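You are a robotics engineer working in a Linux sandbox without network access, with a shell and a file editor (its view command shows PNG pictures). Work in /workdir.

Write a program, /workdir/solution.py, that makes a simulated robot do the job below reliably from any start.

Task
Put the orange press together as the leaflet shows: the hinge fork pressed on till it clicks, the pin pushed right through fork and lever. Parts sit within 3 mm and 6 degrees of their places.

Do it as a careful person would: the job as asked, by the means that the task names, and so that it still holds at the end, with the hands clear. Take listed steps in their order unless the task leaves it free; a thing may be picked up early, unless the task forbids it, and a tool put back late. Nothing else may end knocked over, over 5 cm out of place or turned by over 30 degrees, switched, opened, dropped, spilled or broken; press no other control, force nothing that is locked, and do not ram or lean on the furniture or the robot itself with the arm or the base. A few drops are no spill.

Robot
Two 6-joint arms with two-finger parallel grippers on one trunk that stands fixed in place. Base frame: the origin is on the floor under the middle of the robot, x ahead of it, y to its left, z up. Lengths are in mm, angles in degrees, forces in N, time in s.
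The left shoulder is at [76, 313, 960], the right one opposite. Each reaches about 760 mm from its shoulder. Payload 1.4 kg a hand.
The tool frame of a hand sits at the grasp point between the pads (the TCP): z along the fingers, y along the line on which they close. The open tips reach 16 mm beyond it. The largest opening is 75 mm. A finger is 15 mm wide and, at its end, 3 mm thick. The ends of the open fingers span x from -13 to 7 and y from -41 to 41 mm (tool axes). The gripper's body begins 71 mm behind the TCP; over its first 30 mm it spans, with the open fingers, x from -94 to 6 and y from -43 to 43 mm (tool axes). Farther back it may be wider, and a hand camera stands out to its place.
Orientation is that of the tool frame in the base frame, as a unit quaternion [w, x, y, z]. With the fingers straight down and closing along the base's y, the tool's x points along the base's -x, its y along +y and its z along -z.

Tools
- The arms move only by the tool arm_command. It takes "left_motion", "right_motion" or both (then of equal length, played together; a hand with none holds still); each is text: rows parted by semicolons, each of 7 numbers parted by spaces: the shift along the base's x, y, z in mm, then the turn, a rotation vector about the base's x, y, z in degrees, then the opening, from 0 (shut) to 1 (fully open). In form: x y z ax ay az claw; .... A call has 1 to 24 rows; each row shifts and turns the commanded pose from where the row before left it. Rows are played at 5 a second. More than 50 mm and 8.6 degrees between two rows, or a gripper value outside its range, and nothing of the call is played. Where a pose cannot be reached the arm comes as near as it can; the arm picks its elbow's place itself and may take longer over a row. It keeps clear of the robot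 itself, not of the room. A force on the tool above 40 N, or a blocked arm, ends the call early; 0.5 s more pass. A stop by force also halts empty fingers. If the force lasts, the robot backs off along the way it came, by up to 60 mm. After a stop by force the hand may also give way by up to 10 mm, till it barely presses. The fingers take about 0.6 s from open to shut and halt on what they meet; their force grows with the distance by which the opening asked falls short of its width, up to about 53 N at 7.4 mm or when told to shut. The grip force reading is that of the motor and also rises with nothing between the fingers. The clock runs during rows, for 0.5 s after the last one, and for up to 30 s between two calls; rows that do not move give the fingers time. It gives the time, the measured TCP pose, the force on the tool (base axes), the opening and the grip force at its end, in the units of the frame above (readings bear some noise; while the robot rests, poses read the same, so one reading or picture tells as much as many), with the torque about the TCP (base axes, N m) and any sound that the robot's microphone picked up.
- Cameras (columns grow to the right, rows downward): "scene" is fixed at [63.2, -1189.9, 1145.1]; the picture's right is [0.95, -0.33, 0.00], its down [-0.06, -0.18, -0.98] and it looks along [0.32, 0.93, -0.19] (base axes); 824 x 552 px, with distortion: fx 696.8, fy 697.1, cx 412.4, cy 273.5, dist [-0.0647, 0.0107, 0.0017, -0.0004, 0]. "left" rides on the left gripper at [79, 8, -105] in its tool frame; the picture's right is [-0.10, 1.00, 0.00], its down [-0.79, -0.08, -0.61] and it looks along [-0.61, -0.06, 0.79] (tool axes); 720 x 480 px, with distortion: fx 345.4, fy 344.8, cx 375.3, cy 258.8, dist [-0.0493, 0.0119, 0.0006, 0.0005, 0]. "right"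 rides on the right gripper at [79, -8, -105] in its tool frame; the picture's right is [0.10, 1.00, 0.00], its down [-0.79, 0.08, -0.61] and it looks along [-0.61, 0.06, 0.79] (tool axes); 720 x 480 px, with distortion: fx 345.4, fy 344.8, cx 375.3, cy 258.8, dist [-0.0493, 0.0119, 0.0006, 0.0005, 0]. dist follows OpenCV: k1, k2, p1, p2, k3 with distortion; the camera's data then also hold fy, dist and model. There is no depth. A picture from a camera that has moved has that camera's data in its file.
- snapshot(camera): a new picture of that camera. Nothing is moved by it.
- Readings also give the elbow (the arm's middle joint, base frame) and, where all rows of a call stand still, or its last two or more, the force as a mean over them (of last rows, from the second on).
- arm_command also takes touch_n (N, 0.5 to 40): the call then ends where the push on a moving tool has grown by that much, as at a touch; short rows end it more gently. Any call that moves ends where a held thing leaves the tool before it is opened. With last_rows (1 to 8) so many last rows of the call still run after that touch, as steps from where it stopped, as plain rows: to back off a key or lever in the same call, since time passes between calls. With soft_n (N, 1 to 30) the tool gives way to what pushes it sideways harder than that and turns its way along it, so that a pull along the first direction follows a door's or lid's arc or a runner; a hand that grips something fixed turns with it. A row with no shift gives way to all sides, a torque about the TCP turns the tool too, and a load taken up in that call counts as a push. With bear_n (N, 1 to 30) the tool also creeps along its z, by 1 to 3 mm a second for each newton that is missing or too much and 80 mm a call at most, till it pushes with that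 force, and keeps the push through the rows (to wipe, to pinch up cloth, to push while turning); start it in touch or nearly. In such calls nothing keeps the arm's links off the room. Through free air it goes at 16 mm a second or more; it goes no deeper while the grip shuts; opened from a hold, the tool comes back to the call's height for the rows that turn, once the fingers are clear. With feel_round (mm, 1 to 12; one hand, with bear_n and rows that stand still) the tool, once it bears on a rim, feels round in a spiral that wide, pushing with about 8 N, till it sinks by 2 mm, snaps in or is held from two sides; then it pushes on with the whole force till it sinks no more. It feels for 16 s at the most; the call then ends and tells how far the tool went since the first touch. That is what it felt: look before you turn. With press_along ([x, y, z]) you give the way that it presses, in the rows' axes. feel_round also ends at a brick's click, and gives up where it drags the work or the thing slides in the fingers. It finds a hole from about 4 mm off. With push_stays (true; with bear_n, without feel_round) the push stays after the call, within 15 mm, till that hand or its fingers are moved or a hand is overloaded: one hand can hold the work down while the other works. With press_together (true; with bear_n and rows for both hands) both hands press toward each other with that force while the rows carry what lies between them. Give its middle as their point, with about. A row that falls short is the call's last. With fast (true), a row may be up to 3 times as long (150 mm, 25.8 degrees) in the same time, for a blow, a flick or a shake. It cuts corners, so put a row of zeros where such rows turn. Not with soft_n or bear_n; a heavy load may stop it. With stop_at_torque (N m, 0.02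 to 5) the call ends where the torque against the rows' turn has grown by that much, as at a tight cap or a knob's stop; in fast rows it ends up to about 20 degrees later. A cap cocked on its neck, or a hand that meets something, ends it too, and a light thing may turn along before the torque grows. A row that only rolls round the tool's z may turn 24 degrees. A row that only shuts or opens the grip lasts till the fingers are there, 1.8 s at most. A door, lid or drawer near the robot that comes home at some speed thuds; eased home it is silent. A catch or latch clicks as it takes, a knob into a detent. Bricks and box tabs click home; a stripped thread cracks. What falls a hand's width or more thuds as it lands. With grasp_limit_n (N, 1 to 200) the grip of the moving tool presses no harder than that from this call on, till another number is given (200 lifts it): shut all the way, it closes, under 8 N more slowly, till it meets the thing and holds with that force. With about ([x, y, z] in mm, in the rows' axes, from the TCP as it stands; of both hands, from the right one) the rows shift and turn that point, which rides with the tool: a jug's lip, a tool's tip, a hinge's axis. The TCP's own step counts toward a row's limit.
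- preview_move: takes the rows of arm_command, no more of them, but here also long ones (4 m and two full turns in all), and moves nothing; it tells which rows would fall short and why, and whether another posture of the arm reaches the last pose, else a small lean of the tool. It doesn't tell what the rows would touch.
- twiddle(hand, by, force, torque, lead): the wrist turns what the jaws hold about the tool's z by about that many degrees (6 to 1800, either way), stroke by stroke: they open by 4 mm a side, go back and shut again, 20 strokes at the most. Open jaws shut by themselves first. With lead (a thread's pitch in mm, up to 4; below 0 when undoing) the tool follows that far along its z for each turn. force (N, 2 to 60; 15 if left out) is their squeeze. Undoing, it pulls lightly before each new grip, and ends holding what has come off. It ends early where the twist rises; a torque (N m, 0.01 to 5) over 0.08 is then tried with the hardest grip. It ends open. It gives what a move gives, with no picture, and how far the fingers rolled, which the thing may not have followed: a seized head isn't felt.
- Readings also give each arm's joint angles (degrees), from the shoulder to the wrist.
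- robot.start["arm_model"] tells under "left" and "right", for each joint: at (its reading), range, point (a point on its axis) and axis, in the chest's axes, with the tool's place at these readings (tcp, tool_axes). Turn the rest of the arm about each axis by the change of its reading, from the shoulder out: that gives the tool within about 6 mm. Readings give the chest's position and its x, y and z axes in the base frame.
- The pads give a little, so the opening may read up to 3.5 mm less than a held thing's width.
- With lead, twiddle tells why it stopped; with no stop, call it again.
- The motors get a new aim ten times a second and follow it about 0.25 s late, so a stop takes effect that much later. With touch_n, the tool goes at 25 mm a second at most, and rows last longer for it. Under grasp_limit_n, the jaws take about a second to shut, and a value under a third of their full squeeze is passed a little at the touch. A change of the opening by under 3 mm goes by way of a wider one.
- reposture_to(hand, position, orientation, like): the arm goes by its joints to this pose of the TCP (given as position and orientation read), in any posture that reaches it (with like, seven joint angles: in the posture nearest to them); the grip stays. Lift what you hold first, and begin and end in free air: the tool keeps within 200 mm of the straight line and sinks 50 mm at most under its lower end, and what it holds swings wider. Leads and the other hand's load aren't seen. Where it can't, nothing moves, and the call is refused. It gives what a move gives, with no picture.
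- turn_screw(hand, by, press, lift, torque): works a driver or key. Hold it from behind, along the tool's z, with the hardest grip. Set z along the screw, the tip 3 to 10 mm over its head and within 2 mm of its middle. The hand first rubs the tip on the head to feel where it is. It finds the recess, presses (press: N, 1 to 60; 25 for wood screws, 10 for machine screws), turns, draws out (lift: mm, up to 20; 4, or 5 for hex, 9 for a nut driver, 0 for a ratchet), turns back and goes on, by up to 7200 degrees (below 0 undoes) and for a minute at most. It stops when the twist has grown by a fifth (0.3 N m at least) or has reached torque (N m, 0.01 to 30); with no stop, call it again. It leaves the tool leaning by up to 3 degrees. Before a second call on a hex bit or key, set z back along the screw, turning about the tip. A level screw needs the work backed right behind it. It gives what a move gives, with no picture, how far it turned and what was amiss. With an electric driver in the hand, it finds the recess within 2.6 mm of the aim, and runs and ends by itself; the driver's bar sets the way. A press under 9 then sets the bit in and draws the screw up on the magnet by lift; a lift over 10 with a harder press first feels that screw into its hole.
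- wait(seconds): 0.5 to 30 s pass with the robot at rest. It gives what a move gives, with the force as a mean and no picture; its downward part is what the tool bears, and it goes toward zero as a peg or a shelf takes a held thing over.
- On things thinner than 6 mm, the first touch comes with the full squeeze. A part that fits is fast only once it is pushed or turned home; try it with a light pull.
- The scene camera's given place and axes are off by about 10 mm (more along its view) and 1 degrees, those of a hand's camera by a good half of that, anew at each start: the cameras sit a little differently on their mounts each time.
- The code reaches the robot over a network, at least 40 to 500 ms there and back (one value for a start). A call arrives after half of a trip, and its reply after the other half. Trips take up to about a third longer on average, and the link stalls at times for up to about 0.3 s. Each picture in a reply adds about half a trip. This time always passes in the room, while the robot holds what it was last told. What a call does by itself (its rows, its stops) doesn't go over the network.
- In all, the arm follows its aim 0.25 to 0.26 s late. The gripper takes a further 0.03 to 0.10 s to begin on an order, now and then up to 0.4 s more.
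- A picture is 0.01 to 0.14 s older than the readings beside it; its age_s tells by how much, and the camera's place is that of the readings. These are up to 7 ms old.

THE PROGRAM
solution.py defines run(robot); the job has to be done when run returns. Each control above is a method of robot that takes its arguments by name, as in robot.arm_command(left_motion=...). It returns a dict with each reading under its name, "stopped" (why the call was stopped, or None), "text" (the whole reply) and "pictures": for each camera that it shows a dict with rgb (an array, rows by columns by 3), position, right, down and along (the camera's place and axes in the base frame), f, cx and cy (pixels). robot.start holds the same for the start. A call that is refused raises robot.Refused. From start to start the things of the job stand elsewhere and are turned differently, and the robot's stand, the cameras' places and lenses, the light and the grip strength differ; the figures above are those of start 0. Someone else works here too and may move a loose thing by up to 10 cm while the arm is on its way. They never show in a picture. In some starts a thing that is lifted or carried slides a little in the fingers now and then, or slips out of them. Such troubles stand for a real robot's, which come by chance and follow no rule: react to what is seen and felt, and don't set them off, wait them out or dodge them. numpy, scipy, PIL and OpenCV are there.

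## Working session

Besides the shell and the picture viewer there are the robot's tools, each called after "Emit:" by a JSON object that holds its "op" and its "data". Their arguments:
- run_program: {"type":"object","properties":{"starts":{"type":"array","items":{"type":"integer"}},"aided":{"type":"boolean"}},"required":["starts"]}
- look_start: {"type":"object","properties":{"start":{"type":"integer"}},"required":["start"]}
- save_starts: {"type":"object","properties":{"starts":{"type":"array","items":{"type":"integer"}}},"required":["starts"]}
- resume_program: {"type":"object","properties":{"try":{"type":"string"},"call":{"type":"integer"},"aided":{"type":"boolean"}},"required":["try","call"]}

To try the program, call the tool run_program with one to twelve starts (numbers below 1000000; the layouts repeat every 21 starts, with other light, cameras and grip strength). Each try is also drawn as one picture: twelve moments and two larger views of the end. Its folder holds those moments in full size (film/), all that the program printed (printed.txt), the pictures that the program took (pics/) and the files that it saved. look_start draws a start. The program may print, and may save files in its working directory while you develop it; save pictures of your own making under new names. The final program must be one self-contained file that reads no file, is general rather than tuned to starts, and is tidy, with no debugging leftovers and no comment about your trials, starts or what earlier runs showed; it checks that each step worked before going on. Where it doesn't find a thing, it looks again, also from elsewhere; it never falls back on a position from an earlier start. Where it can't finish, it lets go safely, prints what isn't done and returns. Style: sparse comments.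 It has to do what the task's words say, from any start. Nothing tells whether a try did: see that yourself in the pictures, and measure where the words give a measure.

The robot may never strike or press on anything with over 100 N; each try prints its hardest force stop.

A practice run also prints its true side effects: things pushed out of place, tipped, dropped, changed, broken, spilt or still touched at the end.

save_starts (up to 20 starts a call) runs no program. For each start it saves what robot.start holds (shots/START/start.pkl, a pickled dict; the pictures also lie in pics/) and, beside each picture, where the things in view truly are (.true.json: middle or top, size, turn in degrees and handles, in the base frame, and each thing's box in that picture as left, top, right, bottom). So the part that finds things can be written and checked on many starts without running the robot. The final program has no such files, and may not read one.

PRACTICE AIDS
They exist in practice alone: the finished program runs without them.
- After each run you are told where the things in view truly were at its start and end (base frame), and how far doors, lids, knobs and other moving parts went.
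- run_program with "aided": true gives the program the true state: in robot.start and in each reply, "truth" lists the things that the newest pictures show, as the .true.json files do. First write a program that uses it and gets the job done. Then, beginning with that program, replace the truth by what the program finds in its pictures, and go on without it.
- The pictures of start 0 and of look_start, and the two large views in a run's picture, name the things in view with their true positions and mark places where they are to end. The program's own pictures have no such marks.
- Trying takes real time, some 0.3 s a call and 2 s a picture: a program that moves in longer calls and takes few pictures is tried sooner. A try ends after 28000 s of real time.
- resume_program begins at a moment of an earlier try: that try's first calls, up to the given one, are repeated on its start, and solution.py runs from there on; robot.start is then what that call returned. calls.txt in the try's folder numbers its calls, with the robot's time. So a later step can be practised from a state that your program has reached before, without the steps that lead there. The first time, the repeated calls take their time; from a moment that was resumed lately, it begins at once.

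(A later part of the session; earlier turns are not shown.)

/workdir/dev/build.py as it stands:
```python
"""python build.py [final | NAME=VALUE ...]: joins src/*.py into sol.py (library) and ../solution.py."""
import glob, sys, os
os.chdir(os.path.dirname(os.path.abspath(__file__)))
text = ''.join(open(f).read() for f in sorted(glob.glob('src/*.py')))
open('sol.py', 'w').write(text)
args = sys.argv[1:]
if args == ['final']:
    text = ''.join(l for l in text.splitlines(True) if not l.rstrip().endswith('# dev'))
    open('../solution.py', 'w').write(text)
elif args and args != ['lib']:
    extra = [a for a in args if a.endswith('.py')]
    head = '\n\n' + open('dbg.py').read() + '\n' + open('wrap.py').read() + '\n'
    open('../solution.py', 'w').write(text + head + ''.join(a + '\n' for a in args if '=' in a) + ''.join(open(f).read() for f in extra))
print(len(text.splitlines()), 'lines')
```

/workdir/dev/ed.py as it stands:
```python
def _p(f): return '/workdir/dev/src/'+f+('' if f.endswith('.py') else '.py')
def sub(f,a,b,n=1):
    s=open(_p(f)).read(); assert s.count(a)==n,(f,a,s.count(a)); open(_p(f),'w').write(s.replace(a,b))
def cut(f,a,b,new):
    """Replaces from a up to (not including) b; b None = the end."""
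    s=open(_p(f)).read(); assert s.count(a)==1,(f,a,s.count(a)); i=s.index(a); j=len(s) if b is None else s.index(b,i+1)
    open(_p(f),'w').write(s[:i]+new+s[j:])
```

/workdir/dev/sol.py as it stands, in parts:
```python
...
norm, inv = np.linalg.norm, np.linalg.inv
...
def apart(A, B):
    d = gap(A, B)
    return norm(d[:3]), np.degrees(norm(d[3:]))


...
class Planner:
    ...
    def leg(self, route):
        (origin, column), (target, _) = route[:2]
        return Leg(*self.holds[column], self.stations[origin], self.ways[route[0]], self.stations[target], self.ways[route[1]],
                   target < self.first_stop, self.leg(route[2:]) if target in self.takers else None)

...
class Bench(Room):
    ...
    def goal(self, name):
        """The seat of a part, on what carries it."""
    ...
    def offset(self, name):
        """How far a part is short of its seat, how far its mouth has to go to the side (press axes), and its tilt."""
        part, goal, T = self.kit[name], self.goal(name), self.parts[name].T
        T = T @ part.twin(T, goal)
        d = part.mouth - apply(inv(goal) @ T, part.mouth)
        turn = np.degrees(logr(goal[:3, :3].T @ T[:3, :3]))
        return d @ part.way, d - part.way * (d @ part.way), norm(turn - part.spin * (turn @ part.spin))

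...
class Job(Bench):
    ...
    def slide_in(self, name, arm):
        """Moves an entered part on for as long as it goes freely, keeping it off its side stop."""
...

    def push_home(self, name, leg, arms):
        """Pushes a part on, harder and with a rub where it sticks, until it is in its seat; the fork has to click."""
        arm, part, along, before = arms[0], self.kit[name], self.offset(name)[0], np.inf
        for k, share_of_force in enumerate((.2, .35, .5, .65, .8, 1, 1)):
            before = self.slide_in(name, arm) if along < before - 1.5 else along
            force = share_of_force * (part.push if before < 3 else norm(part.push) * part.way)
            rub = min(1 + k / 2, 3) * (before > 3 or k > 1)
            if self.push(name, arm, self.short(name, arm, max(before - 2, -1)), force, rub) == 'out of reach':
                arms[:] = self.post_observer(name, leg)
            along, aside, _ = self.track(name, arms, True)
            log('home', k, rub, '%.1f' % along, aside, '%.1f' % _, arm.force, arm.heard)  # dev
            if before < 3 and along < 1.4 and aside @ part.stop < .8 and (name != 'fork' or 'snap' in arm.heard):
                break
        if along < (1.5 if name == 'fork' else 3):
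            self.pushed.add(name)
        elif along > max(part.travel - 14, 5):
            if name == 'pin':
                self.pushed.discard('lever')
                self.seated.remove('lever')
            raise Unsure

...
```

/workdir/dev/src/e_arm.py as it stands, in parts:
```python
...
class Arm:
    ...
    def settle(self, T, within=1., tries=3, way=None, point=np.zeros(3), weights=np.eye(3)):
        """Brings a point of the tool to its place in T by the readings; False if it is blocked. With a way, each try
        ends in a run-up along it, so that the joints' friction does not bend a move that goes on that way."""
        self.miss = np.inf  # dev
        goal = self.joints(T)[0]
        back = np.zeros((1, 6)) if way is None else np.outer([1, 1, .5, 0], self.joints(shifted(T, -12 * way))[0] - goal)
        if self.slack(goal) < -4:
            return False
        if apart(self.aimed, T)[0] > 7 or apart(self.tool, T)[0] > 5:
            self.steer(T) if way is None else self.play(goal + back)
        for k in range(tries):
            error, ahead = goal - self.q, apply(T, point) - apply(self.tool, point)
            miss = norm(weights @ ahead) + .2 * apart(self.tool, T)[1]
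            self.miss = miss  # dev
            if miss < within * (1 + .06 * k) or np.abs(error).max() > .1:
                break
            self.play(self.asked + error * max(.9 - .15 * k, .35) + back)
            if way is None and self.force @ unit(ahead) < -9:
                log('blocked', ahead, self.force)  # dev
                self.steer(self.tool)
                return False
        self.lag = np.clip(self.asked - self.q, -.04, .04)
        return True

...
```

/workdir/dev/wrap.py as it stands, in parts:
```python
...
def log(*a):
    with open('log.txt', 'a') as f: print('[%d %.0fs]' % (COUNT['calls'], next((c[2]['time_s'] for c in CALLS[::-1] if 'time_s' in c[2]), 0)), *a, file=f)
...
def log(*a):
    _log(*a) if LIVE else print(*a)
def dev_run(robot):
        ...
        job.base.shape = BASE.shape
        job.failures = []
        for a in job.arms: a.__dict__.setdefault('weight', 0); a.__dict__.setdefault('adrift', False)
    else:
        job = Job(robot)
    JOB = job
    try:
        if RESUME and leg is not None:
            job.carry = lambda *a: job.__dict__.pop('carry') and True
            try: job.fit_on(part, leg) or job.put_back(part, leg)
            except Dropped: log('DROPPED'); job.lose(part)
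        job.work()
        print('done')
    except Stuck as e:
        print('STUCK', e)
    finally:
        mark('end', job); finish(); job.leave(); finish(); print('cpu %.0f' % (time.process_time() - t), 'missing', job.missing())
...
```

```bash
cd /workdir/runs; sed -n 1,48p 040_start103/log.txt | grep -v "s\] measure\|feel" | cut -c1-250; cd ../dev; python - <<'E'
import pickle,numpy as np
np.set_printoptions(precision=1,suppress=True,linewidth=200)
C=pickle.load(open('/workdir/runs/040_start103/calls.pkl','rb'))
for i,(k,kw,r) in enumerate(C[:45]):
    if k!='snapshot': print(i+227,k,list(kw)[0],len(kw.get('left_motion','').split(';')),np.array(r['left_position']),np.array(r['left_joint angles']),r['stopped'])
E
```

```text
[229 359s] skid [-0.4 -0.4  0. ] [-0.6 -0.7  0. ]
[231 359s] poised inf 11.3 [-1.1  2.5  0. ] 0.7
[233 359s] poised inf 11.3 [-1.1  2.5  0. ] 0.7
[235 359s] poised inf 11.2 [-1.1  2.5  0. ] 0.7
[237 359s] poised inf 11.2 [-1.1  2.5  0. ] 0.7
[238 364s] touch 0.3 [-3.9 -1.7  0. ] [ 0.3 -1.1  0.3]
[239 366s] rub 0 -0.7 [-2.2  1.1  0. ] [ 0.9 -0.4  1.8]
[240 369s] rub 0.8 -1.7 [-1.1  2.3  0. ] [-5.2  4.3  1. ]
[241 373s] rub 1.5 -21.2 [1.  4.5 0. ] [ 2.6 -2.4  0.4]
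[243 373s] entered 1.5 -21.7 [1.2 2.1 0. ] 2.2 [ 2.6 -2.4  0.4]
[244 379s] stopped left stopped in row 24 (left hand): the arm was blocked; the commanded pose is now the measured one 
[245 380s] anchor True (5.515207335794164, 0.5491472057461791)
[245 380s] slid 21.0 [-6.3  3.9  0. ] [ 5.7 -4.7 -0.8]
[246 386s] stopped left stopped in row 24 (left hand): the arm was blocked; the commanded pose is now the measured one 
[247 387s] anchor True (6.644401621003368, 0.5179035131229611)
[251 387s] SLID 0.58 [ -4.5  -0.1   3.6   0.6 -17.   -1.7]
[254 390s] home 0 1.0 29.5 [2.  0.9 0. ] 39.9 [ 1.5 -1.2 -0.6] 
[255 397s] stopped left stopped in row 24 (left hand): the arm was blocked; the commanded pose is now the measured one 
[256 397s] anchor True (11.99557198414303, 2.8353296508038657)
[258 397s] home 1 1.5 40.5 [-0.3  2.8  0. ] 41.4 [ 1.  -1.4 -0.2] 
[259 404s] stopped left stopped in row 24 (left hand): the arm was blocked; the commanded pose is now the measured one 
[260 405s] anchor True (1.3701764945571757, 0.33421075455187194)
[262 405s] home 2 2.0 22.2 [19.9 17.7  0. ] 35.7 [ 1.2  0.3 -1.5] 
[264 414s] slid -82.8 [84.7 90.1  0. ] [ 2.7 -3.8 -2.3]
[267 419s] home 3 2.5 -96.0 [85.6 92.4  0. ] 6.3 [ 1.7 -0.4  0.6] 
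[267 419s] centre [86.  91.9  0. ] (-96.01580388551065, array([85.6, 92.4,  0. ]), 6.286500884758933)
[269 419s] centre [86.1 91.7  0. ] (-95.91633707066251, array([85.8, 92.3,  0. ]), 6.387432679589429)
[271 419s] centre [85.9 91.8  0. ] (-95.8747164698351, array([85.7, 92.4,  0. ]), 6.36016471407241)
227 arm_command right_motion 1 [ 551.6 -131.   926.8] [41.  55.4  0.  48.8 23.2 89.8  2.9] None
238 arm_command left_motion 10 [ 555.1 -133.4  916.2] [41.  55.7  0.  51.5 19.  89.8  2.9] None
239 arm_command left_motion 6 [ 552.7 -132.1  915.2] [41.  55.8  0.  51.  20.3 89.8  3. ] None
240 arm_command left_motion 15 [ 551.9 -130.9  914.2] [40.8 55.6  0.  51.3 20.5 89.2  3. ] None
241 arm_command left_motion 16 [ 550.5 -129.6  894.7] [40.8 57.   0.  52.4 19.5 89.1  2.4] None
244 arm_command left_motion 24 [ 547.1 -128.1  908.7] [ 43.6  66.    0.   28.   50.1 113.5  82.6] stopped in row 24 (left hand): the arm was blocked; the commanded pose is now the measured one
245 reposture_to hand 1 [ 551.1 -128.2  909.4] [ 43.5  65.9   0.   28.7  48.8 113.8  82.8] None
246 arm_command left_motion 24 [ 540.8 -122.4  927.9] [ 46.1  71.    0.   14.1  67.2 121.2 119.8] stopped in row 24 (left hand): the arm was blocked; the commanded pose is now the measured one
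247 reposture_to hand 1 [ 538.  -119.7  910.7] [ 46.1  72.7   0.   13.5  68.  121.3 117.9] None
252 arm_command left_motion 1 [ 544.  -126.6  915.3] [ 46.1  72.7   0.   13.6  65.4 121.3 117.9] None
255 arm_command left_motion 24 [ 541.  -123.3  924.3] [ 45.2  70.1   0.   16.1  66.2 117.5 120.3] stopped in row 24 (left hand): the arm was blocked; the commanded pose is now the measured one
256 reposture_to hand 1 [ 544.  -126.9  926.6] [ 45.3  69.2   0.   18.1  63.4 117.9 118.5] None
259 arm_command left_motion 24 [ 537.9 -113.1  923.2] [ 44.4  70.4   0.   14.4  69.7 116.4 120.2] stopped in row 24 (left hand): the arm was blocked; the commanded pose is now the measured one
260 reposture_to hand 1 [ 533.7 -111.   910.2] [ 44.6  70.2   0.   16.8  69.2 116.5 118.1] None
263 arm_command left_motion 24 [488.2 -69.3 833.1] [ 44.4  74.9   0.   19.1  81.1 115.3 117.7] None
264 arm_command left_motion 10 [474.7 -57.4 804. ] [ 44.4  76.1   0.   22.7  81.6 114.8 117.6] None
265 arm_command left_motion 24 [471.7 -59.2 789.5] [ 44.2  78.1   0.   21.6  81.  113.5 114.8] None
```

```bash
cd /workdir/runs; python - <<'E'
import glob,re,numpy as np
out=[];inf=0;n=0
for d in sorted(glob.glob('/workdir/runs/0[23]*')):
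    try: L=open(d+'/log.txt').read().split('\n')
    except OSError: continue
    if 'resume' in open(d+'/printed.txt').read(): continue
    n+=1;name=None
    for l in L:
        w=l.split()
        if len(w)<3: continue
        if w[2]=='leg': name=w[3]
        if w[2]=='poised' and (w[3]=='inf' or float(w[3])>3): print(d[-12:],name,l)
        if w[2] in('home','entered'):
            m=re.search(r'(-?[\d.]+) \[([^\]]*)\] ([\d.]+)',l[8:])
            if not m: continue
            a=np.array(m.group(2).split(),float); t=float(m.group(3)); al=float(m.group(1))
            if np.linalg.norm(a)>12.5 or t>7 or (w[2]=='home' and al<-3): print(d[-12:],name,l)
print(n)
E
```

```text
/020_start26 fork [266 484s] poised 3.1 5.2 [-1.4  1.7  0. ] 3.7
/020_start26 fork [268 484s] poised 3.1 5.2 [-1.5  1.7  0. ] 3.8
/020_start26 fork [270 484s] poised 3.1 5.2 [-1.5  1.8  0. ] 3.8
/020_start26 pin [650 1072s] home 5 27.8 [-0.5  0.   0.5] 8.4 [-9.3  7.   3. ] 
/020_start27 lever [348 694s] poised 3.3 -0.5 [0.5 3.7 0. ] 0.7
/020_start27 lever [364 722s] poised 4.0 -1.2 [0.9 4.  0. ] 0.9
/020_start27 lever [380 751s] poised 3.1 -1.0 [0.4 3.1 0. ] 0.6
/020_start28 funnel [202 414s] poised 3.5 2.5 [ 0.6 -2.9  0. ] 3.1
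/020_start28 funnel [204 414s] poised 3.5 2.5 [ 0.6 -2.8  0. ] 3.1
/020_start28 lever [331 629s] poised 3.7 -1.8 [-0.8  4.4  0. ] 1.2
/020_start28 lever [347 654s] poised 3.6 -1.5 [0.8 2.7 0. ] 1.0
/020_start28 lever [363 678s] poised 3.9 1.4 [0.2 3.  0. ] 0.8
/020_start29 funnel [158 337s] poised 3.8 5.6 [-2.9  0.8  0. ] 3.5
/020_start29 funnel [160 337s] poised 3.8 5.5 [-2.9  0.9  0. ] 3.6
/020_start29 funnel [162 337s] poised 3.8 5.5 [-2.9  0.9  0. ] 3.6
/020_start56 ring [267 413s] poised 3.1 7.3 [1.2 2.2 0. ] 0.7
/020_start56 lever [607 874s] home 45 1.8 [6.1 3.1 0. ] 7.3 [-1.4  4.7 16.3] 
/021_start31 lever [357 620s] poised 5.7 7.7 [-3.4  4.7  0. ] 4.5
/021_start31 lever [359 620s] poised 5.8 8.6 [-4.1  4.7  0. ] 5.0
/021_start31 lever [361 620s] poised 6.0 8.6 [-4.1  4.7  0. ] 5.0
/021_start32 lever [353 624s] poised 3.2 -4.1 [1.6 1.1 0. ] 1.2
/021_start32 lever [370 650s] poised 3.4 -1.7 [2.4 1.2 0. ] 0.7
/021_start32 lever [396 691s] poised 3.5 1.1 [0.9 5.6 0. ] 1.1
/021_start32 lever [417 722s] poised 3.2 -0.7 [1.1 5.3 0. ] 1.0
/021_start32 lever [442 759s] poised 4.2 -0.2 [1.  4.3 0. ] 1.1
/021_start67 sleeve [68 183s] poised 4.6 -0.7 [0.6 3.8 0. ] 6.5
/021_start67 sleeve [70 183s] poised 5.2 -0.6 [0.8 4.  0. ] 6.6
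/021_start77 lever [417 818s] home 5 True 16.6 [-13.1   0.    0. ] 2.7 [2.1 2.8 3.1] 
/022_start20 funnel [211 440s] poised 5.9 3.7 [ 0.4 -4.4  0. ] 3.6
/022_start20 funnel [213 440s] poised 6.0 3.6 [ 0.4 -4.4  0. ] 3.8
/022_start33 lever [329 582s] poised 4.8 0.3 [ 4.7 -3.6  0. ] 1.4
/022_start33 lever [331 582s] poised 4.8 0.4 [ 4.7 -3.6  0. ] 1.2
/022_start33 lever [333 582s] poised 4.7 0.3 [ 4.7 -3.6  0. ] 1.2
/022_start33 lever [338 595s] entered 0.8 -13.5 [13.   0.2  0. ] 3.6 [-1.4  0.5 -4. ]
/023_start47 funnel [202 335s] poised 3.5 2.4 [-1.5 -0.8  0. ] 3.9
/023_start47 funnel [204 335s] poised 3.5 2.3 [-1.5 -0.8  0. ] 3.9
/023_start47 funnel [206 335s] poised 3.5 2.3 [-1.4 -0.8  0. ] 3.9
/023_start47 fork [281 448s] poised 6.2 1.2 [-1.6 -3.8  0. ] 6.2
/023_start47 fork [283 448s] poised 6.2 1.2 [-1.6 -3.8  0. ] 6.3
/023_start47 fork [285 448s] poised 6.3 1.2 [-1.7 -3.8  0. ] 6.3
/023_start48 lever [369 685s] poised 4.3 -1.2 [2.9 2.8 0. ] 0.7
/023_start48 lever [389 717s] entered 0 -30.1 [13.1  1.1  0. ] 4.1 [ 1.1  0.2 -2.7]
/023_start51 lever [329 604s] poised 3.2 -7.1 [4.3 0.5 0. ] 3.8
/024_start53 lever [336 559s] poised 3.2 1.1 [3.4 3.5 0. ] 0.9
/024_start55 lever [406 765s] poised 3.1 2.5 [2.9 2.7 0. ] 0.9
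/027_start11 pin [863 2083s] home 0 0.0 -4.8 [  1.8   0.  -14.1] 2.7 [-3.7 -0.6  0.7] 
/027_start41 ring [204 437s] poised 3.8 4.8 [0.3 4.2 0. ] 1.9
/027_start41 ring [206 437s] poised 3.8 4.8 [0.3 4.3 0. ] 1.9
/027_start41 ring [208 437s] poised 3.8 4.8 [0.3 4.2 0. ] 1.9
/027_start41 funnel [297 615s] poised 11.0 16.1 [-3.8 -3.3  0. ] 2.3
/028_start61 lever [347 524s] poised 4.9 -0.7 [-3.1  4.9  0. ] 2.4
/028_start63 lever [339 550s] poised 4.9 -1.0 [ 0.1 -3.3  0. ] 3.8
/028_start63 lever [341 550s] poised 5.0 -1.0 [-0.3 -3.2  0. ] 3.8
/028_start63 lever [381 614s] poised 3.2 -0.4 [2.7 3.8 0. ] 1.0
/028_start63 lever [397 638s] poised 3.6 -1.1 [2.4 2.  0. ] 0.8
/030_start75 lever [406 698s] poised 3.5 0.1 [2.4 3.4 0. ] 1.1
/030_start75 lever [427 729s] poised 3.5 1.6 [ 0.8 -4.1  0. ] 4.5
/030_start75 lever [429 729s] poised 5.0 0.3 [ 1.1 -4.1  0. ] 4.7
/030_start75 lever [431 729s] poised 5.0 -0.5 [ 0.9 -4.1  0. ] 4.9
/030_start75 lever [439 739s] entered 0.8 -2.3 [4.  5.8 0. ] 9.2 [-1.3  0.8 -1.4]
/030_start80 fork [339 711s] entered 0 5.8 [10.  -0.3  0. ] 16.0 [1.  0.7 5.1]
/030_start80 lever [468 970s] entered 2.2 -14.5 [12.5 -0.8  0. ] 1.7 [-1.9 -0.1 -3.6]
/030_start81 lever [319 595s] entered 0 -32.1 [12.5  1.1  0. ] 4.8 [ 0.7 -0.1 -1.9]
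/030_start82 funnel [179 358s] poised 5.6 2.6 [-4.4  0.5  0. ] 2.7
/030_start82 funnel [181 358s] poised 5.7 2.6 [-4.4  0.4  0. ] 2.8
/030_start82 funnel [183 358s] poised 5.7 2.7 [-4.4  0.4  0. ] 2.8
/030_start82 lever [380 740s] entered 0 -24.2 [13.7  1.   0. ] 3.4 [-2.5  2.6 -3.4]
/030_start83 funnel [211 422s] poised 3.2 4.1 [-0.5 -1.5  0. ] 3.1
/030_start84 lever [377 660s] poised 3.2 -2.5 [2.2 0.8 0. ] 0.9
/030_start87 lever [313 522s] poised 3.5 10.0 [-4.5  0.4  0. ] 5.9
/030_start87 lever [315 522s] poised 3.5 10.4 [-4.4  0.4  0. ] 5.9
/030_start87 lever [317 522s] poised 3.5 10.4 [-4.7  0.4  0. ] 5.8
/030_start90 lever [327 620s] entered 0 -26.6 [13.3  3.   0. ] 3.9 [ 0.9 -0.4 -2.1]
037_start101 sleeve [175 349s] entered 0 -24.9 [-8.9 10.9  0. ] 3.5 [-0.1 -0.5  0.2]
037_start101 sleeve [198 377s] home 1 1.5 8.5 [ 6.8 12.1  0. ] 3.0 [-4.9  0.4  4.3] 
037_start101 sleeve [217 402s] home 3 2.5 -0.2 [ 6.1 15.5  0. ] 1.9 [-10.1  -2.5   9.9] 
037_start102 lever [312 524s] entered 1.5 -14.2 [-6.3 -0.1  0. ] 8.4 [ 1.9  0.3 -3.4]
037_start103 funnel [188 306s] poised 3.7 2.9 [-2.5  0.   0. ] 2.4
037_start103 funnel [190 306s] poised 3.7 2.9 [-2.5  0.   0. ] 2.4
037_start103 funnel [192 306s] poised 3.7 2.9 [-2.5  0.1  0. ] 2.5
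037_start103 funnel [194 306s] poised 3.7 3.0 [-2.5  0.1  0. ] 2.5
037_start103 lever [423 617s] poised 28.6 -2.6 [  7.3 -23.2   0. ] 15.3
/037_start91 lever [330 538s] poised 4.0 5.9 [2.6 2.5 0. ] 0.4
/037_start91 lever [346 561s] poised 3.3 2.4 [3.4 2.2 0. ] 0.7
/037_start91 lever [385 620s] poised 3.7 4.0 [3.7 1.1 0. ] 0.8
/037_start93 lever [415 621s] entered 0 -19.5 [12.6  1.2  0. ] 5.0 [-3.7  2.7 -3.2]
88
```

```bash
cd /workdir/dev; cat > p24.py <<'E'
from ed import *
sub('e_arm', """        if apart(self.aimed, T)[0] > 7 or apart(self.tool, T)[0] > 5:
""", """        if apart(self.aimed, T)[0] > 7 or apart(self.tool, T)[0] > 5 or np.abs(goal - self.q).max() > .07:
""")
sub('j_job', """        for k, share_of_force in enumerate((.2, .35, .5, .65, .8, 1, 1)):
            before = self.slide_in(name, arm) if along < before - 1.5 else along
""", """        for k, share_of_force in enumerate((.2, .35, .5, .65, .8, 1, 1)):
            self.check_course(name)
            before = self.slide_in(name, arm) if along < before - 1.5 else along
""")
sub('j_job', """                break
        if along < (1.5 if name == 'fork' else 3):
""", """                break
        self.check_course(name)
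        if along < (1.5 if name == 'fork' else 3):
""")
sub('j_job', """    def push_home(self, name, leg, arms):
""", """    def check_course(self, name):
        along, aside, tilt = self.offset(name)
        if along < -6 or norm(aside) > 18 or tilt > 15:
            raise Unsure

    def push_home(self, name, leg, arms):
""")
E
python p24.py; python - <<'E'
s=open('/workdir/dev/wrap.py').read()
s=s.replace("""            job.carry = lambda""","""            leg.target = job.goal(part)
            job.carry = lambda""")
open('/workdir/dev/wrap.py','w').write(s)
E
python build.py dev; grep -n "def settle" -A26 src/e_arm.py
```

```text
2313 lines
176:    def settle(self, T, within=1., tries=3, way=None, point=np.zeros(3), weights=np.eye(3)):
177-        """Brings a point of the tool to its place in T by the readings; False if it is blocked. With a way, each try
178-        ends in a run-up along it, so that the joints' friction does not bend a move that goes on that way."""
179-        self.miss = np.inf  # dev
180-        goal = self.joints(T)[0]
181-        back = np.zeros((1, 6)) if way is None else np.outer([1, 1, .5, 0], self.joints(shifted(T, -12 * way))[0] - goal)
182-        if self.slack(goal) < -4:
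183-            return False
184-        if apart(self.aimed, T)[0] > 7 or apart(self.tool, T)[0] > 5 or np.abs(goal - self.q).max() > .07:
185-            self.steer(T) if way is None else self.play(goal + back)
186-        for k in range(tries):
187-            error, ahead = goal - self.q, apply(T, point) - apply(self.tool, point)
188-            miss = norm(weights @ ahead) + .2 * apart(self.tool, T)[1]
189-            self.miss = miss  # dev
190-            if miss < within * (1 + .06 * k) or np.abs(error).max() > .1:
191-                break
192-            self.play(self.asked + error * max(.9 - .15 * k, .35) + back)
193-            if way is None and self.force @ unit(ahead) < -9:
194-                log('blocked', ahead, self.force)  # dev
195-                self.steer(self.tool)
196-                return False
197-        self.lag = np.clip(self.asked - self.q, -.04, .04)
198-        return True
199-
200-    def press(self, poses, point, forces, step=5.):
201-        """Goes through tool poses, commanding each so far beyond that a point of the tool presses with its force."""
202-        Q = self.joints(poses)
```

Emit:
{"op": "run_program", "data": {"starts": [104,105,106,107,108,109,110,111,112,113,114,115]}}

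```text
start 104: the program ran to its end; ended at 863 s after 547 calls; force stops 0; side effects: none; picture: runs/043_start104/film.png
truly, at the start (base frame, mm): column sleeve middle [512.0, -117.0, 777.0], turned 115.0 degrees; ring bracket middle [540.0, -245.0, 757.0], turned 25.0 degrees; juice funnel middle [738.0, 292.0, 771.0], turned -122.0 degrees; cone strainer middle [457.0, 373.0, 765.0], turned -141.0 degrees; press lever middle [530.0, 203.0, 774.0], turned 32.0 degrees; hinge pin middle [462.0, -7.0, 749.0], turned 116.0 degrees; hinge fork middle [412.0, -303.0, 768.0], turned -36.0 degrees; clay griddle middle [490.0, -480.0, 755.0], turned -70.0 degrees; banana leaf tamale middle [290.0, 766.0, 760.0], turned 2.0 degrees; corn husk tamale middle [360.0, 766.0, 760.0], turned 1.0 degrees; banana leaf tamale middle [428.0, 766.0, 760.0], turned 2.0 degrees; corn husk tamale middle [500.0, 766.0, 760.0], turned -1.0 degrees; brazier base middle [541.0, -685.0, 799.0], turned -90.0 degrees; tamale tray middle [395.0, 830.0, 746.0], turned 0.0 degrees
truly, at the end (base frame, mm): column sleeve middle [615.0, -61.0, 793.0], turned 91.0 degrees; ring bracket middle [615.0, -4.0, 846.0], turned -90.0 degrees; juice funnel middle [614.0, 20.0, 835.0], turned -120.0 degrees; cone strainer middle [615.0, 20.0, 866.0], turned -134.0 degrees; press lever middle [616.0, 31.0, 895.0], turned -91.0 degrees; hinge pin middle [607.0, -61.0, 907.0], turned -90.0 degrees; hinge fork middle [615.0, -63.0, 894.0], turned -90.0 degrees; clay griddle middle [490.0, -480.0, 755.0], turned -70.0 degrees; corn husk tamale middle [360.0, 766.0, 760.0], turned 1.0 degrees; brazier base middle [541.0, -685.0, 799.0], turned -90.0 degrees; banana leaf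 tamale middle [428.0, 766.0, 760.0], turned 2.0 degrees; pot frame middle [675.0, -460.0, 750.0], turned -90.0 degrees
done
cpu 91 missing []

start 105: the program ran to its end; ended at 872 s after 485 calls; force stops 0; side effects: none; picture: runs/043_start105/film.png
truly, at the start (base frame, mm): column sleeve middle [463.0, -29.0, 777.0], turned 88.0 degrees; ring bracket middle [611.0, -234.0, 757.0], turned -114.0 degrees; juice funnel middle [645.0, 300.0, 771.0], turned -90.0 degrees; cone strainer middle [516.0, 305.0, 765.0], turned -76.0 degrees; press lever middle [536.0, 178.0, 774.0], turned -174.0 degrees; hinge pin middle [476.0, 25.0, 749.0], turned -105.0 degrees; hinge fork middle [470.0, -136.0, 768.0], turned 4.0 degrees; clay griddle middle [490.0, -480.0, 755.0], turned -70.0 degrees; brazier base middle [541.0, -685.0, 799.0], turned -90.0 degrees
truly, at the end (base frame, mm): column sleeve middle [615.0, -61.0, 793.0], turned 90.0 degrees; ring bracket middle [615.0, -4.0, 846.0], turned -90.0 degrees; juice funnel middle [614.0, 19.0, 835.0], turned -143.0 degrees; cone strainer middle [615.0, 20.0, 866.0], turned -85.0 degrees; press lever middle [615.0, 31.0, 894.0], turned -90.0 degrees; hinge pin middle [607.0, -61.0, 907.0], turned -89.0 degrees; hinge fork middle [615.0, -63.0, 894.0], turned -89.0 degrees; clay griddle middle [490.0, -480.0, 755.0], turned -70.0 degrees; brazier base middle [541.0, -685.0, 799.0], turned -90.0 degrees; pot frame middle [675.0, -460.0, 750.0], turned -90.0 degrees
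done
cpu 63 missing []

start 106: the program ran to its end; ended at 639 s after 426 calls; force stops 0; side effects: none; picture: runs/043_start106/film.png
truly, at the start (base frame, mm): column sleeve middle [254.0, -203.0, 777.0], turned 14.0 degrees; ring bracket middle [468.0, -287.0, 757.0], turned -135.0 degrees; juice funnel middle [622.0, 306.0, 771.0], turned 6.0 degrees; cone strainer middle [316.0, 342.0, 765.0], turned -29.0 degrees; press lever middle [388.0, 176.0, 774.0], turned 162.0 degrees; hinge pin middle [279.0, -75.0, 749.0], turned 5.0 degrees; hinge fork middle [265.0, -349.0, 768.0], turned 167.0 degrees; orange press base middle [465.0, -48.0, 812.0], turned -90.0 degrees; banana leaf tamale middle [278.0, 716.0, 760.0], turned 2.0 degrees; corn husk tamale middle [210.0, 716.0, 760.0], turned 1.0 degrees; corn husk tamale middle [350.0, 716.0, 760.0], turned -1.0 degrees; tamale tray middle [245.0, 780.0, 746.0], turned 0.0 degrees; orange press leaflet middle [699.0, 26.0, 873.0], turned -89.0 degrees
truly, at the end (base frame, mm): column sleeve middle [465.0, -111.0, 793.0], turned -90.0 degrees; ring bracket middle [465.0, -54.0, 846.0], turned -90.0 degrees; juice funnel middle [464.0, -30.0, 835.0], turned 28.0 degrees; cone strainer middle [464.0, -30.0, 866.0], turned 180.0 degrees; press lever middle [465.0, -19.0, 894.0], turned -89.0 degrees; hinge pin middle [456.0, -111.0, 907.0], turned -90.0 degrees; hinge fork middle [465.0, -113.0, 894.0], turned -90.0 degrees; clay griddle middle [340.0, -530.0, 755.0], turned -70.0 degrees; pot frame middle [525.0, -510.0, 750.0], turned -90.0 degrees; corn husk tamale middle [350.0, 716.0, 760.0], turned -1.0 degrees; banana leaf tamale middle [278.0, 716.0, 760.0], turned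 2.0 degrees; brazier base middle [391.0, -735.0, 799.0], turned -90.0 degrees; corn husk tamale middle [210.0, 716.0, 760.0], turned 1.0 degrees; tamale tray middle [245.0, 780.0, 746.0], turned 0.0 degrees
done
cpu 56 missing []

start 107: the program ran to its end; ended at 773 s after 425 calls; force stops 0; side effects: none; picture: runs/043_start107/film.png
truly, at the start (base frame, mm): column sleeve middle [468.0, -69.0, 777.0], turned 153.0 degrees; ring bracket middle [584.0, -239.0, 757.0], turned 166.0 degrees; juice funnel middle [690.0, 259.0, 771.0], turned 174.0 degrees; cone strainer middle [477.0, 318.0, 765.0], turned -19.0 degrees; press lever middle [447.0, 126.0, 774.0], turned 179.0 degrees; hinge pin middle [433.0, -142.0, 749.0], turned 18.0 degrees; hinge fork middle [420.0, -221.0, 768.0], turned 73.0 degrees; clay griddle middle [440.0, -530.0, 755.0], turned -70.0 degrees; banana leaf tamale middle [240.0, 716.0, 760.0], turned 2.0 degrees; corn husk tamale middle [310.0, 716.0, 760.0], turned 1.0 degrees; banana leaf tamale middle [378.0, 716.0, 760.0], turned 2.0 degrees; corn husk tamale middle [450.0, 716.0, 760.0], turned -1.0 degrees; tamale tray middle [345.0, 780.0, 746.0], turned 0.0 degrees; brazier base middle [491.0, -735.0, 799.0], turned -90.0 degrees; pot frame middle [625.0, -510.0, 750.0], turned -90.0 degrees; banana leaf tamale middle [313.0, 846.0, 760.0], turned -2.0 degrees
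truly, at the end (base frame, mm): column sleeve middle [565.0, -110.0, 793.0], turned 179.0 degrees; ring bracket middle [565.0, -54.0, 846.0], turned -90.0 degrees; juice funnel middle [566.0, -30.0, 835.0], turned 143.0 degrees; cone strainer middle [566.0, -29.0, 866.0], turned -117.0 degrees; press lever middle [565.0, -18.0, 895.0], turned -90.0 degrees; hinge pin middle [556.0, -110.0, 907.0], turned -89.0 degrees; hinge fork middle [565.0, -113.0, 894.0], turned -90.0 degrees; clay griddle middle [440.0, -530.0, 755.0], turned -70.0 degrees; corn husk tamale middle [450.0, 716.0, 760.0], turned -1.0 degrees; pot frame middle [625.0, -510.0, 750.0], turned -90.0 degrees; brazier base middle [491.0, -735.0, 799.0], turned -90.0 degrees; tamale tray middle [345.0, 780.0, 746.0], turned 0.0 degrees
done
cpu 56 missing []

start 108: the program ran to its end; ended at 663 s after 423 calls; force stops 0; side effects: none; picture: runs/043_start108/film.png
truly, at the start (base frame, mm): column sleeve middle [259.0, -310.0, 777.0], turned -25.0 degrees; ring bracket middle [516.0, -273.0, 757.0], turned 62.0 degrees; juice funnel middle [511.0, 321.0, 771.0], turned 84.0 degrees; cone strainer middle [303.0, 331.0, 765.0], turned 103.0 degrees; press lever middle [362.0, 117.0, 774.0], turned -177.0 degrees; hinge pin middle [299.0, -136.0, 749.0], turned -93.0 degrees; hinge fork middle [336.0, -272.0, 768.0], turned -142.0 degrees; clay griddle middle [340.0, -530.0, 755.0], turned -70.0 degrees; banana leaf tamale middle [278.0, 716.0, 760.0], turned 2.0 degrees; corn husk tamale middle [350.0, 716.0, 760.0], turned -1.0 degrees; brazier base middle [391.0, -735.0, 799.0], turned -90.0 degrees; pot frame middle [525.0, -510.0, 750.0], turned -90.0 degrees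; tamale tray middle [245.0, 780.0, 746.0], turned 0.0 degrees
truly, at the end (base frame, mm): column sleeve middle [465.0, -110.0, 793.0], turned -90.0 degrees; ring bracket middle [465.0, -54.0, 846.0], turned -90.0 degrees; juice funnel middle [465.0, -30.0, 835.0], turned 128.0 degrees; cone strainer middle [465.0, -30.0, 866.0], turned 89.0 degrees; press lever middle [465.0, -19.0, 895.0], turned -89.0 degrees; hinge pin middle [456.0, -110.0, 907.0], turned -89.0 degrees; hinge fork middle [465.0, -113.0, 894.0], turned -90.0 degrees; clay griddle middle [340.0, -530.0, 755.0], turned -70.0 degrees; pot frame middle [525.0, -510.0, 750.0], turned -90.0 degrees; brazier base middle [391.0, -735.0, 799.0], turned -90.0 degrees
done
cpu 61 missing []

start 109: the program ran to its end; ended at 792 s after 450 calls; force stops 0; side effects: none; picture: runs/043_start109/film.png
truly, at the start (base frame, mm): column sleeve middle [344.0, -228.0, 777.0], turned -133.0 degrees; ring bracket middle [717.0, -207.0, 757.0], turned -47.0 degrees; juice funnel middle [573.0, 373.0, 771.0], turned 165.0 degrees; cone strainer middle [438.0, 373.0, 765.0], turned -95.0 degrees; press lever middle [470.0, 235.0, 774.0], turned 178.0 degrees; hinge pin middle [443.0, -114.0, 749.0], turned 174.0 degrees; hinge fork middle [446.0, -249.0, 768.0], turned 67.0 degrees; clay griddle middle [440.0, -430.0, 755.0], turned -70.0 degrees; orange press base middle [565.0, 52.0, 812.0], turned -90.0 degrees; brazier base middle [491.0, -635.0, 799.0], turned -90.0 degrees; pot frame middle [625.0, -410.0, 750.0], turned -90.0 degrees; orange press leaflet middle [778.0, 149.0, 873.0], turned -83.0 degrees
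truly, at the end (base frame, mm): column sleeve middle [565.0, -11.0, 793.0], turned -90.0 degrees; ring bracket middle [565.0, 46.0, 846.0], turned -90.0 degrees; juice funnel middle [564.0, 70.0, 835.0], turned -123.0 degrees; cone strainer middle [563.0, 70.0, 866.0], turned -70.0 degrees; press lever middle [564.0, 81.0, 895.0], turned -89.0 degrees; hinge pin middle [556.0, -10.0, 907.0], turned -90.0 degrees; hinge fork middle [565.0, -13.0, 894.0], turned -89.0 degrees; clay griddle middle [440.0, -430.0, 755.0], turned -70.0 degrees; brazier base middle [491.0, -635.0, 799.0], turned -90.0 degrees; pot frame middle [625.0, -410.0, 750.0], turned -90.0 degrees; corn husk tamale middle [310.0, 816.0, 760.0], turned 1.0 degrees; banana leaf tamale middle [240.0, 816.0, 760.0], turned 2.0 degrees; banana leaf tamale middle [378.0, 816.0, 760.0], turned 2.0 degrees
done
cpu 59 missing []

start 110: the program ran to its end; ended at 827 s after 423 calls; force stops 0; side effects: none; picture: runs/043_start110/film.png
truly, at the start (base frame, mm): column sleeve middle [380.0, -131.0, 777.0], turned -165.0 degrees; ring bracket middle [593.0, -295.0, 757.0], turned 114.0 degrees; juice funnel middle [665.0, 327.0, 771.0], turned -37.0 degrees; cone strainer middle [414.0, 269.0, 765.0], turned -69.0 degrees; press lever middle [508.0, 154.0, 774.0], turned -179.0 degrees; hinge pin middle [435.0, -95.0, 749.0], turned 174.0 degrees; hinge fork middle [421.0, -283.0, 768.0], turned -178.0 degrees; banana leaf tamale middle [240.0, 716.0, 760.0], turned 2.0 degrees; corn husk tamale middle [310.0, 716.0, 760.0], turned 1.0 degrees; clay griddle middle [440.0, -530.0, 755.0], turned -70.0 degrees; banana leaf tamale middle [378.0, 716.0, 760.0], turned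 2.0 degrees; corn husk tamale middle [449.0, 716.0, 760.0], turned -1.0 degrees; tamale tray middle [345.0, 780.0, 746.0], turned 0.0 degrees; banana leaf tamale middle [312.0, 846.0, 760.0], turned -2.0 degrees; brazier base middle [491.0, -735.0, 799.0], turned -90.0 degrees; corn husk tamale middle [380.0, 846.0, 760.0], turned -1.0 degrees
truly, at the end (base frame, mm): column sleeve middle [565.0, -110.0, 793.0], turned 90.0 degrees; ring bracket middle [565.0, -54.0, 846.0], turned -90.0 degrees; juice funnel middle [564.0, -30.0, 835.0], turned -33.0 degrees; cone strainer middle [564.0, -30.0, 866.0], turned -59.0 degrees; press lever middle [565.0, -18.0, 894.0], turned -90.0 degrees; hinge pin middle [555.0, -110.0, 907.0], turned -91.0 degrees; hinge fork middle [565.0, -113.0, 894.0], turned -90.0 degrees; clay griddle middle [440.0, -530.0, 755.0], turned -70.0 degrees; corn husk tamale middle [310.0, 716.0, 760.0], turned 1.0 degrees; banana leaf tamale middle [240.0, 716.0, 760.0], turned 2.0 degrees; corn husk tamale middle [449.0, 716.0, 760.0], turned -1.0 degrees; pot frame middle [625.0, -510.0, 750.0], turned -90.0 degrees; brazier base middle [491.0, -735.0, 799.0], turned -90.0 degrees; tamale tray middle [345.0, 780.0, 746.0], turned 0.0 degrees
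done
cpu 59 missing []

start 111: the program ran to its end; ended at 850 s after 518 calls; force stops 0; side effects: none; picture: runs/043_start111/film.png
truly, at the start (base frame, mm): column sleeve middle [488.0, -87.0, 777.0], turned -110.0 degrees; ring bracket middle [591.0, -251.0, 757.0], turned -76.0 degrees; juice funnel middle [645.0, 308.0, 771.0], turned 102.0 degrees; cone strainer middle [465.0, 308.0, 765.0], turned -115.0 degrees; press lever middle [511.0, 174.0, 774.0], turned -166.0 degrees; hinge pin middle [458.0, 39.0, 749.0], turned 109.0 degrees; hinge fork middle [405.0, -201.0, 768.0], turned -81.0 degrees; clay griddle middle [490.0, -480.0, 755.0], turned -70.0 degrees; orange press base middle [615.0, 2.0, 812.0], turned -90.0 degrees; brazier base middle [541.0, -685.0, 799.0], turned -90.0 degrees
truly, at the end (base frame, mm): column sleeve middle [614.0, -61.0, 793.0], turned -90.0 degrees; ring bracket middle [615.0, -4.0, 846.0], turned -90.0 degrees; juice funnel middle [614.0, 20.0, 835.0], turned 89.0 degrees; cone strainer middle [614.0, 20.0, 866.0], turned -175.0 degrees; press lever middle [615.0, 31.0, 895.0], turned -90.0 degrees; hinge pin middle [607.0, -60.0, 907.0], turned -90.0 degrees; hinge fork middle [615.0, -63.0, 894.0], turned -90.0 degrees; clay griddle middle [490.0, -480.0, 755.0], turned -70.0 degrees; brazier base middle [541.0, -685.0, 799.0], turned -90.0 degrees; banana leaf tamale middle [428.0, 766.0, 760.0], turned 2.0 degrees; pot frame middle [675.0, -460.0, 750.0], turned -90.0 degrees
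done
cpu 62 missing []

start 112: the program ran to its end; ended at 721 s after 466 calls; force stops 0; side effects: none; picture: runs/043_start112/film.png
truly, at the start (base frame, mm): column sleeve middle [357.0, -220.0, 777.0], turned 67.0 degrees; ring bracket middle [485.0, -284.0, 757.0], turned 26.0 degrees; juice funnel middle [614.0, 317.0, 771.0], turned 163.0 degrees; cone strainer middle [459.0, 308.0, 765.0], turned 71.0 degrees; press lever middle [477.0, 166.0, 774.0], turned -172.0 degrees; hinge pin middle [395.0, -107.0, 749.0], turned -173.0 degrees; hinge fork middle [359.0, -322.0, 768.0], turned -41.0 degrees; orange press base middle [565.0, 2.0, 812.0], turned -90.0 degrees; banana leaf tamale middle [240.0, 766.0, 760.0], turned 2.0 degrees; corn husk tamale middle [310.0, 766.0, 760.0], turned 1.0 degrees; banana leaf tamale middle [378.0, 766.0, 760.0], turned 2.0 degrees; corn husk tamale middle [450.0, 766.0, 760.0], turned -1.0 degrees; tamale tray middle [345.0, 830.0, 746.0], turned 0.0 degrees
truly, at the end (base frame, mm): column sleeve middle [565.0, -61.0, 793.0], turned 0.0 degrees; ring bracket middle [565.0, -4.0, 846.0], turned -90.0 degrees; juice funnel middle [564.0, 20.0, 835.0], turned 173.0 degrees; cone strainer middle [565.0, 20.0, 866.0], turned 58.0 degrees; press lever middle [565.0, 32.0, 894.0], turned -90.0 degrees; hinge pin middle [557.0, -60.0, 907.0], turned -90.0 degrees; hinge fork middle [565.0, -63.0, 894.0], turned -90.0 degrees; clay griddle middle [440.0, -480.0, 755.0], turned -70.0 degrees; brazier base middle [491.0, -685.0, 799.0], turned -90.0 degrees; corn husk tamale middle [310.0, 766.0, 760.0], turned 1.0 degrees; banana leaf tamale middle [240.0, 766.0, 760.0], turned 2.0 degrees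; pot frame middle [625.0, -460.0, 750.0], turned -90.0 degrees; banana leaf tamale middle [378.0, 766.0, 760.0], turned 2.0 degrees
done
cpu 55 missing []

start 113: the program ran to its end; ended at 738 s after 463 calls; force stops 0; side effects: none; picture: runs/043_start113/film.png
truly, at the start (base frame, mm): column sleeve middle [584.0, -155.0, 777.0], turned -58.0 degrees; ring bracket middle [452.0, -255.0, 757.0], turned 77.0 degrees; juice funnel middle [577.0, 364.0, 771.0], turned 52.0 degrees; cone strainer middle [364.0, 299.0, 765.0], turned -98.0 degrees; press lever middle [450.0, 193.0, 774.0], turned 1.0 degrees; hinge pin middle [354.0, -131.0, 749.0], turned 158.0 degrees; hinge fork middle [320.0, -313.0, 768.0], turned 105.0 degrees; clay griddle middle [390.0, -480.0, 755.0], turned -70.0 degrees; brazier base middle [441.0, -685.0, 799.0], turned -90.0 degrees; corn husk tamale middle [260.0, 766.0, 760.0], turned 1.0 degrees; banana leaf tamale middle [190.0, 766.0, 760.0], turned 2.0 degrees; banana leaf tamale middle [328.0, 766.0, 760.0], turned 2.0 degrees; pot frame middle [575.0, -460.0, 750.0], turned -90.0 degrees; corn husk tamale middle [400.0, 766.0, 760.0], turned -1.0 degrees; tamale tray middle [295.0, 830.0, 746.0], turned 0.0 degrees
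truly, at the end (base frame, mm): column sleeve middle [515.0, -61.0, 793.0], turned -90.0 degrees; ring bracket middle [515.0, -4.0, 846.0], turned -90.0 degrees; juice funnel middle [514.0, 20.0, 835.0], turned 154.0 degrees; cone strainer middle [513.0, 20.0, 866.0], turned -86.0 degrees; press lever middle [515.0, 31.0, 894.0], turned -90.0 degrees; hinge pin middle [505.0, -60.0, 907.0], turned -90.0 degrees; hinge fork middle [515.0, -63.0, 894.0], turned -89.0 degrees; clay griddle middle [390.0, -480.0, 755.0], turned -70.0 degrees; pot frame middle [575.0, -460.0, 750.0], turned -90.0 degrees; brazier base middle [441.0, -685.0, 799.0], turned -90.0 degrees; corn husk tamale middle [400.0, 766.0, 760.0], turned -1.0 degrees
done
cpu 75 missing []

start 114: the program ran to its end; ended at 883 s after 547 calls; force stops 0; side effects: none; picture: runs/043_start114/film.png
truly, at the start (base frame, mm): column sleeve middle [505.0, 84.0, 777.0], turned -102.0 degrees; ring bracket middle [589.0, -276.0, 757.0], turned 5.0 degrees; juice funnel middle [696.0, 290.0, 771.0], turned -166.0 degrees; cone strainer middle [479.0, 327.0, 765.0], turned -73.0 degrees; press lever middle [498.0, 198.0, 774.0], turned 171.0 degrees; hinge pin middle [491.0, -84.0, 749.0], turned 169.0 degrees; hinge fork middle [454.0, -233.0, 768.0], turned 94.0 degrees; orange press base middle [615.0, 2.0, 812.0], turned -90.0 degrees
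truly, at the end (base frame, mm): column sleeve middle [615.0, -60.0, 793.0], turned -89.0 degrees; ring bracket middle [615.0, -4.0, 846.0], turned -90.0 degrees; juice funnel middle [614.0, 20.0, 835.0], turned -177.0 degrees; cone strainer middle [614.0, 21.0, 866.0], turned -65.0 degrees; press lever middle [614.0, 31.0, 895.0], turned -89.0 degrees; hinge pin middle [607.0, -60.0, 907.0], turned -89.0 degrees; hinge fork middle [615.0, -63.0, 894.0], turned -90.0 degrees; clay griddle middle [490.0, -480.0, 755.0], turned -70.0 degrees; brazier base middle [541.0, -685.0, 799.0], turned -90.0 degrees; banana leaf tamale middle [428.0, 766.0, 760.0], turned 2.0 degrees; pot frame middle [675.0, -460.0, 750.0], turned -90.0 degrees
done
cpu 61 missing []

start 115: the program ran to its end; ended at 678 s after 444 calls; force stops 0; side effects: none; picture: runs/043_start115/film.png
truly, at the start (base frame, mm): column sleeve middle [326.0, -303.0, 777.0], turned 94.0 degrees; ring bracket middle [473.0, -195.0, 757.0], turned 106.0 degrees; juice funnel middle [546.0, 271.0, 771.0], turned -6.0 degrees; cone strainer middle [355.0, 359.0, 765.0], turned -18.0 degrees; press lever middle [468.0, 160.0, 774.0], turned -177.0 degrees; hinge pin middle [335.0, -11.0, 749.0], turned -16.0 degrees; hinge fork middle [319.0, -205.0, 768.0], turned 37.0 degrees; orange press base middle [515.0, 2.0, 812.0], turned -90.0 degrees; clay griddle middle [390.0, -480.0, 755.0], turned -70.0 degrees; corn husk tamale middle [260.0, 766.0, 760.0], turned 1.0 degrees; banana leaf tamale middle [328.0, 766.0, 760.0], turned 2.0 degrees; corn husk tamale middle [400.0, 766.0, 760.0], turned -1.0 degrees; pot frame middle [575.0, -460.0, 750.0], turned -90.0 degrees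; tamale tray middle [295.0, 830.0, 746.0], turned 0.0 degrees
truly, at the end (base frame, mm): column sleeve middle [515.0, -60.0, 793.0], turned -180.0 degrees; ring bracket middle [515.0, -4.0, 846.0], turned -90.0 degrees; juice funnel middle [514.0, 19.0, 835.0], turned 65.0 degrees; cone strainer middle [513.0, 19.0, 866.0], turned -69.0 degrees; press lever middle [515.0, 31.0, 894.0], turned -90.0 degrees; hinge pin middle [506.0, -60.0, 907.0], turned -90.0 degrees; hinge fork middle [515.0, -63.0, 894.0], turned -90.0 degrees; clay griddle middle [390.0, -480.0, 755.0], turned -70.0 degrees; brazier base middle [441.0, -685.0, 799.0], turned -90.0 degrees; pot frame middle [575.0, -460.0, 750.0], turned -90.0 degrees
done
cpu 54 missing []
```

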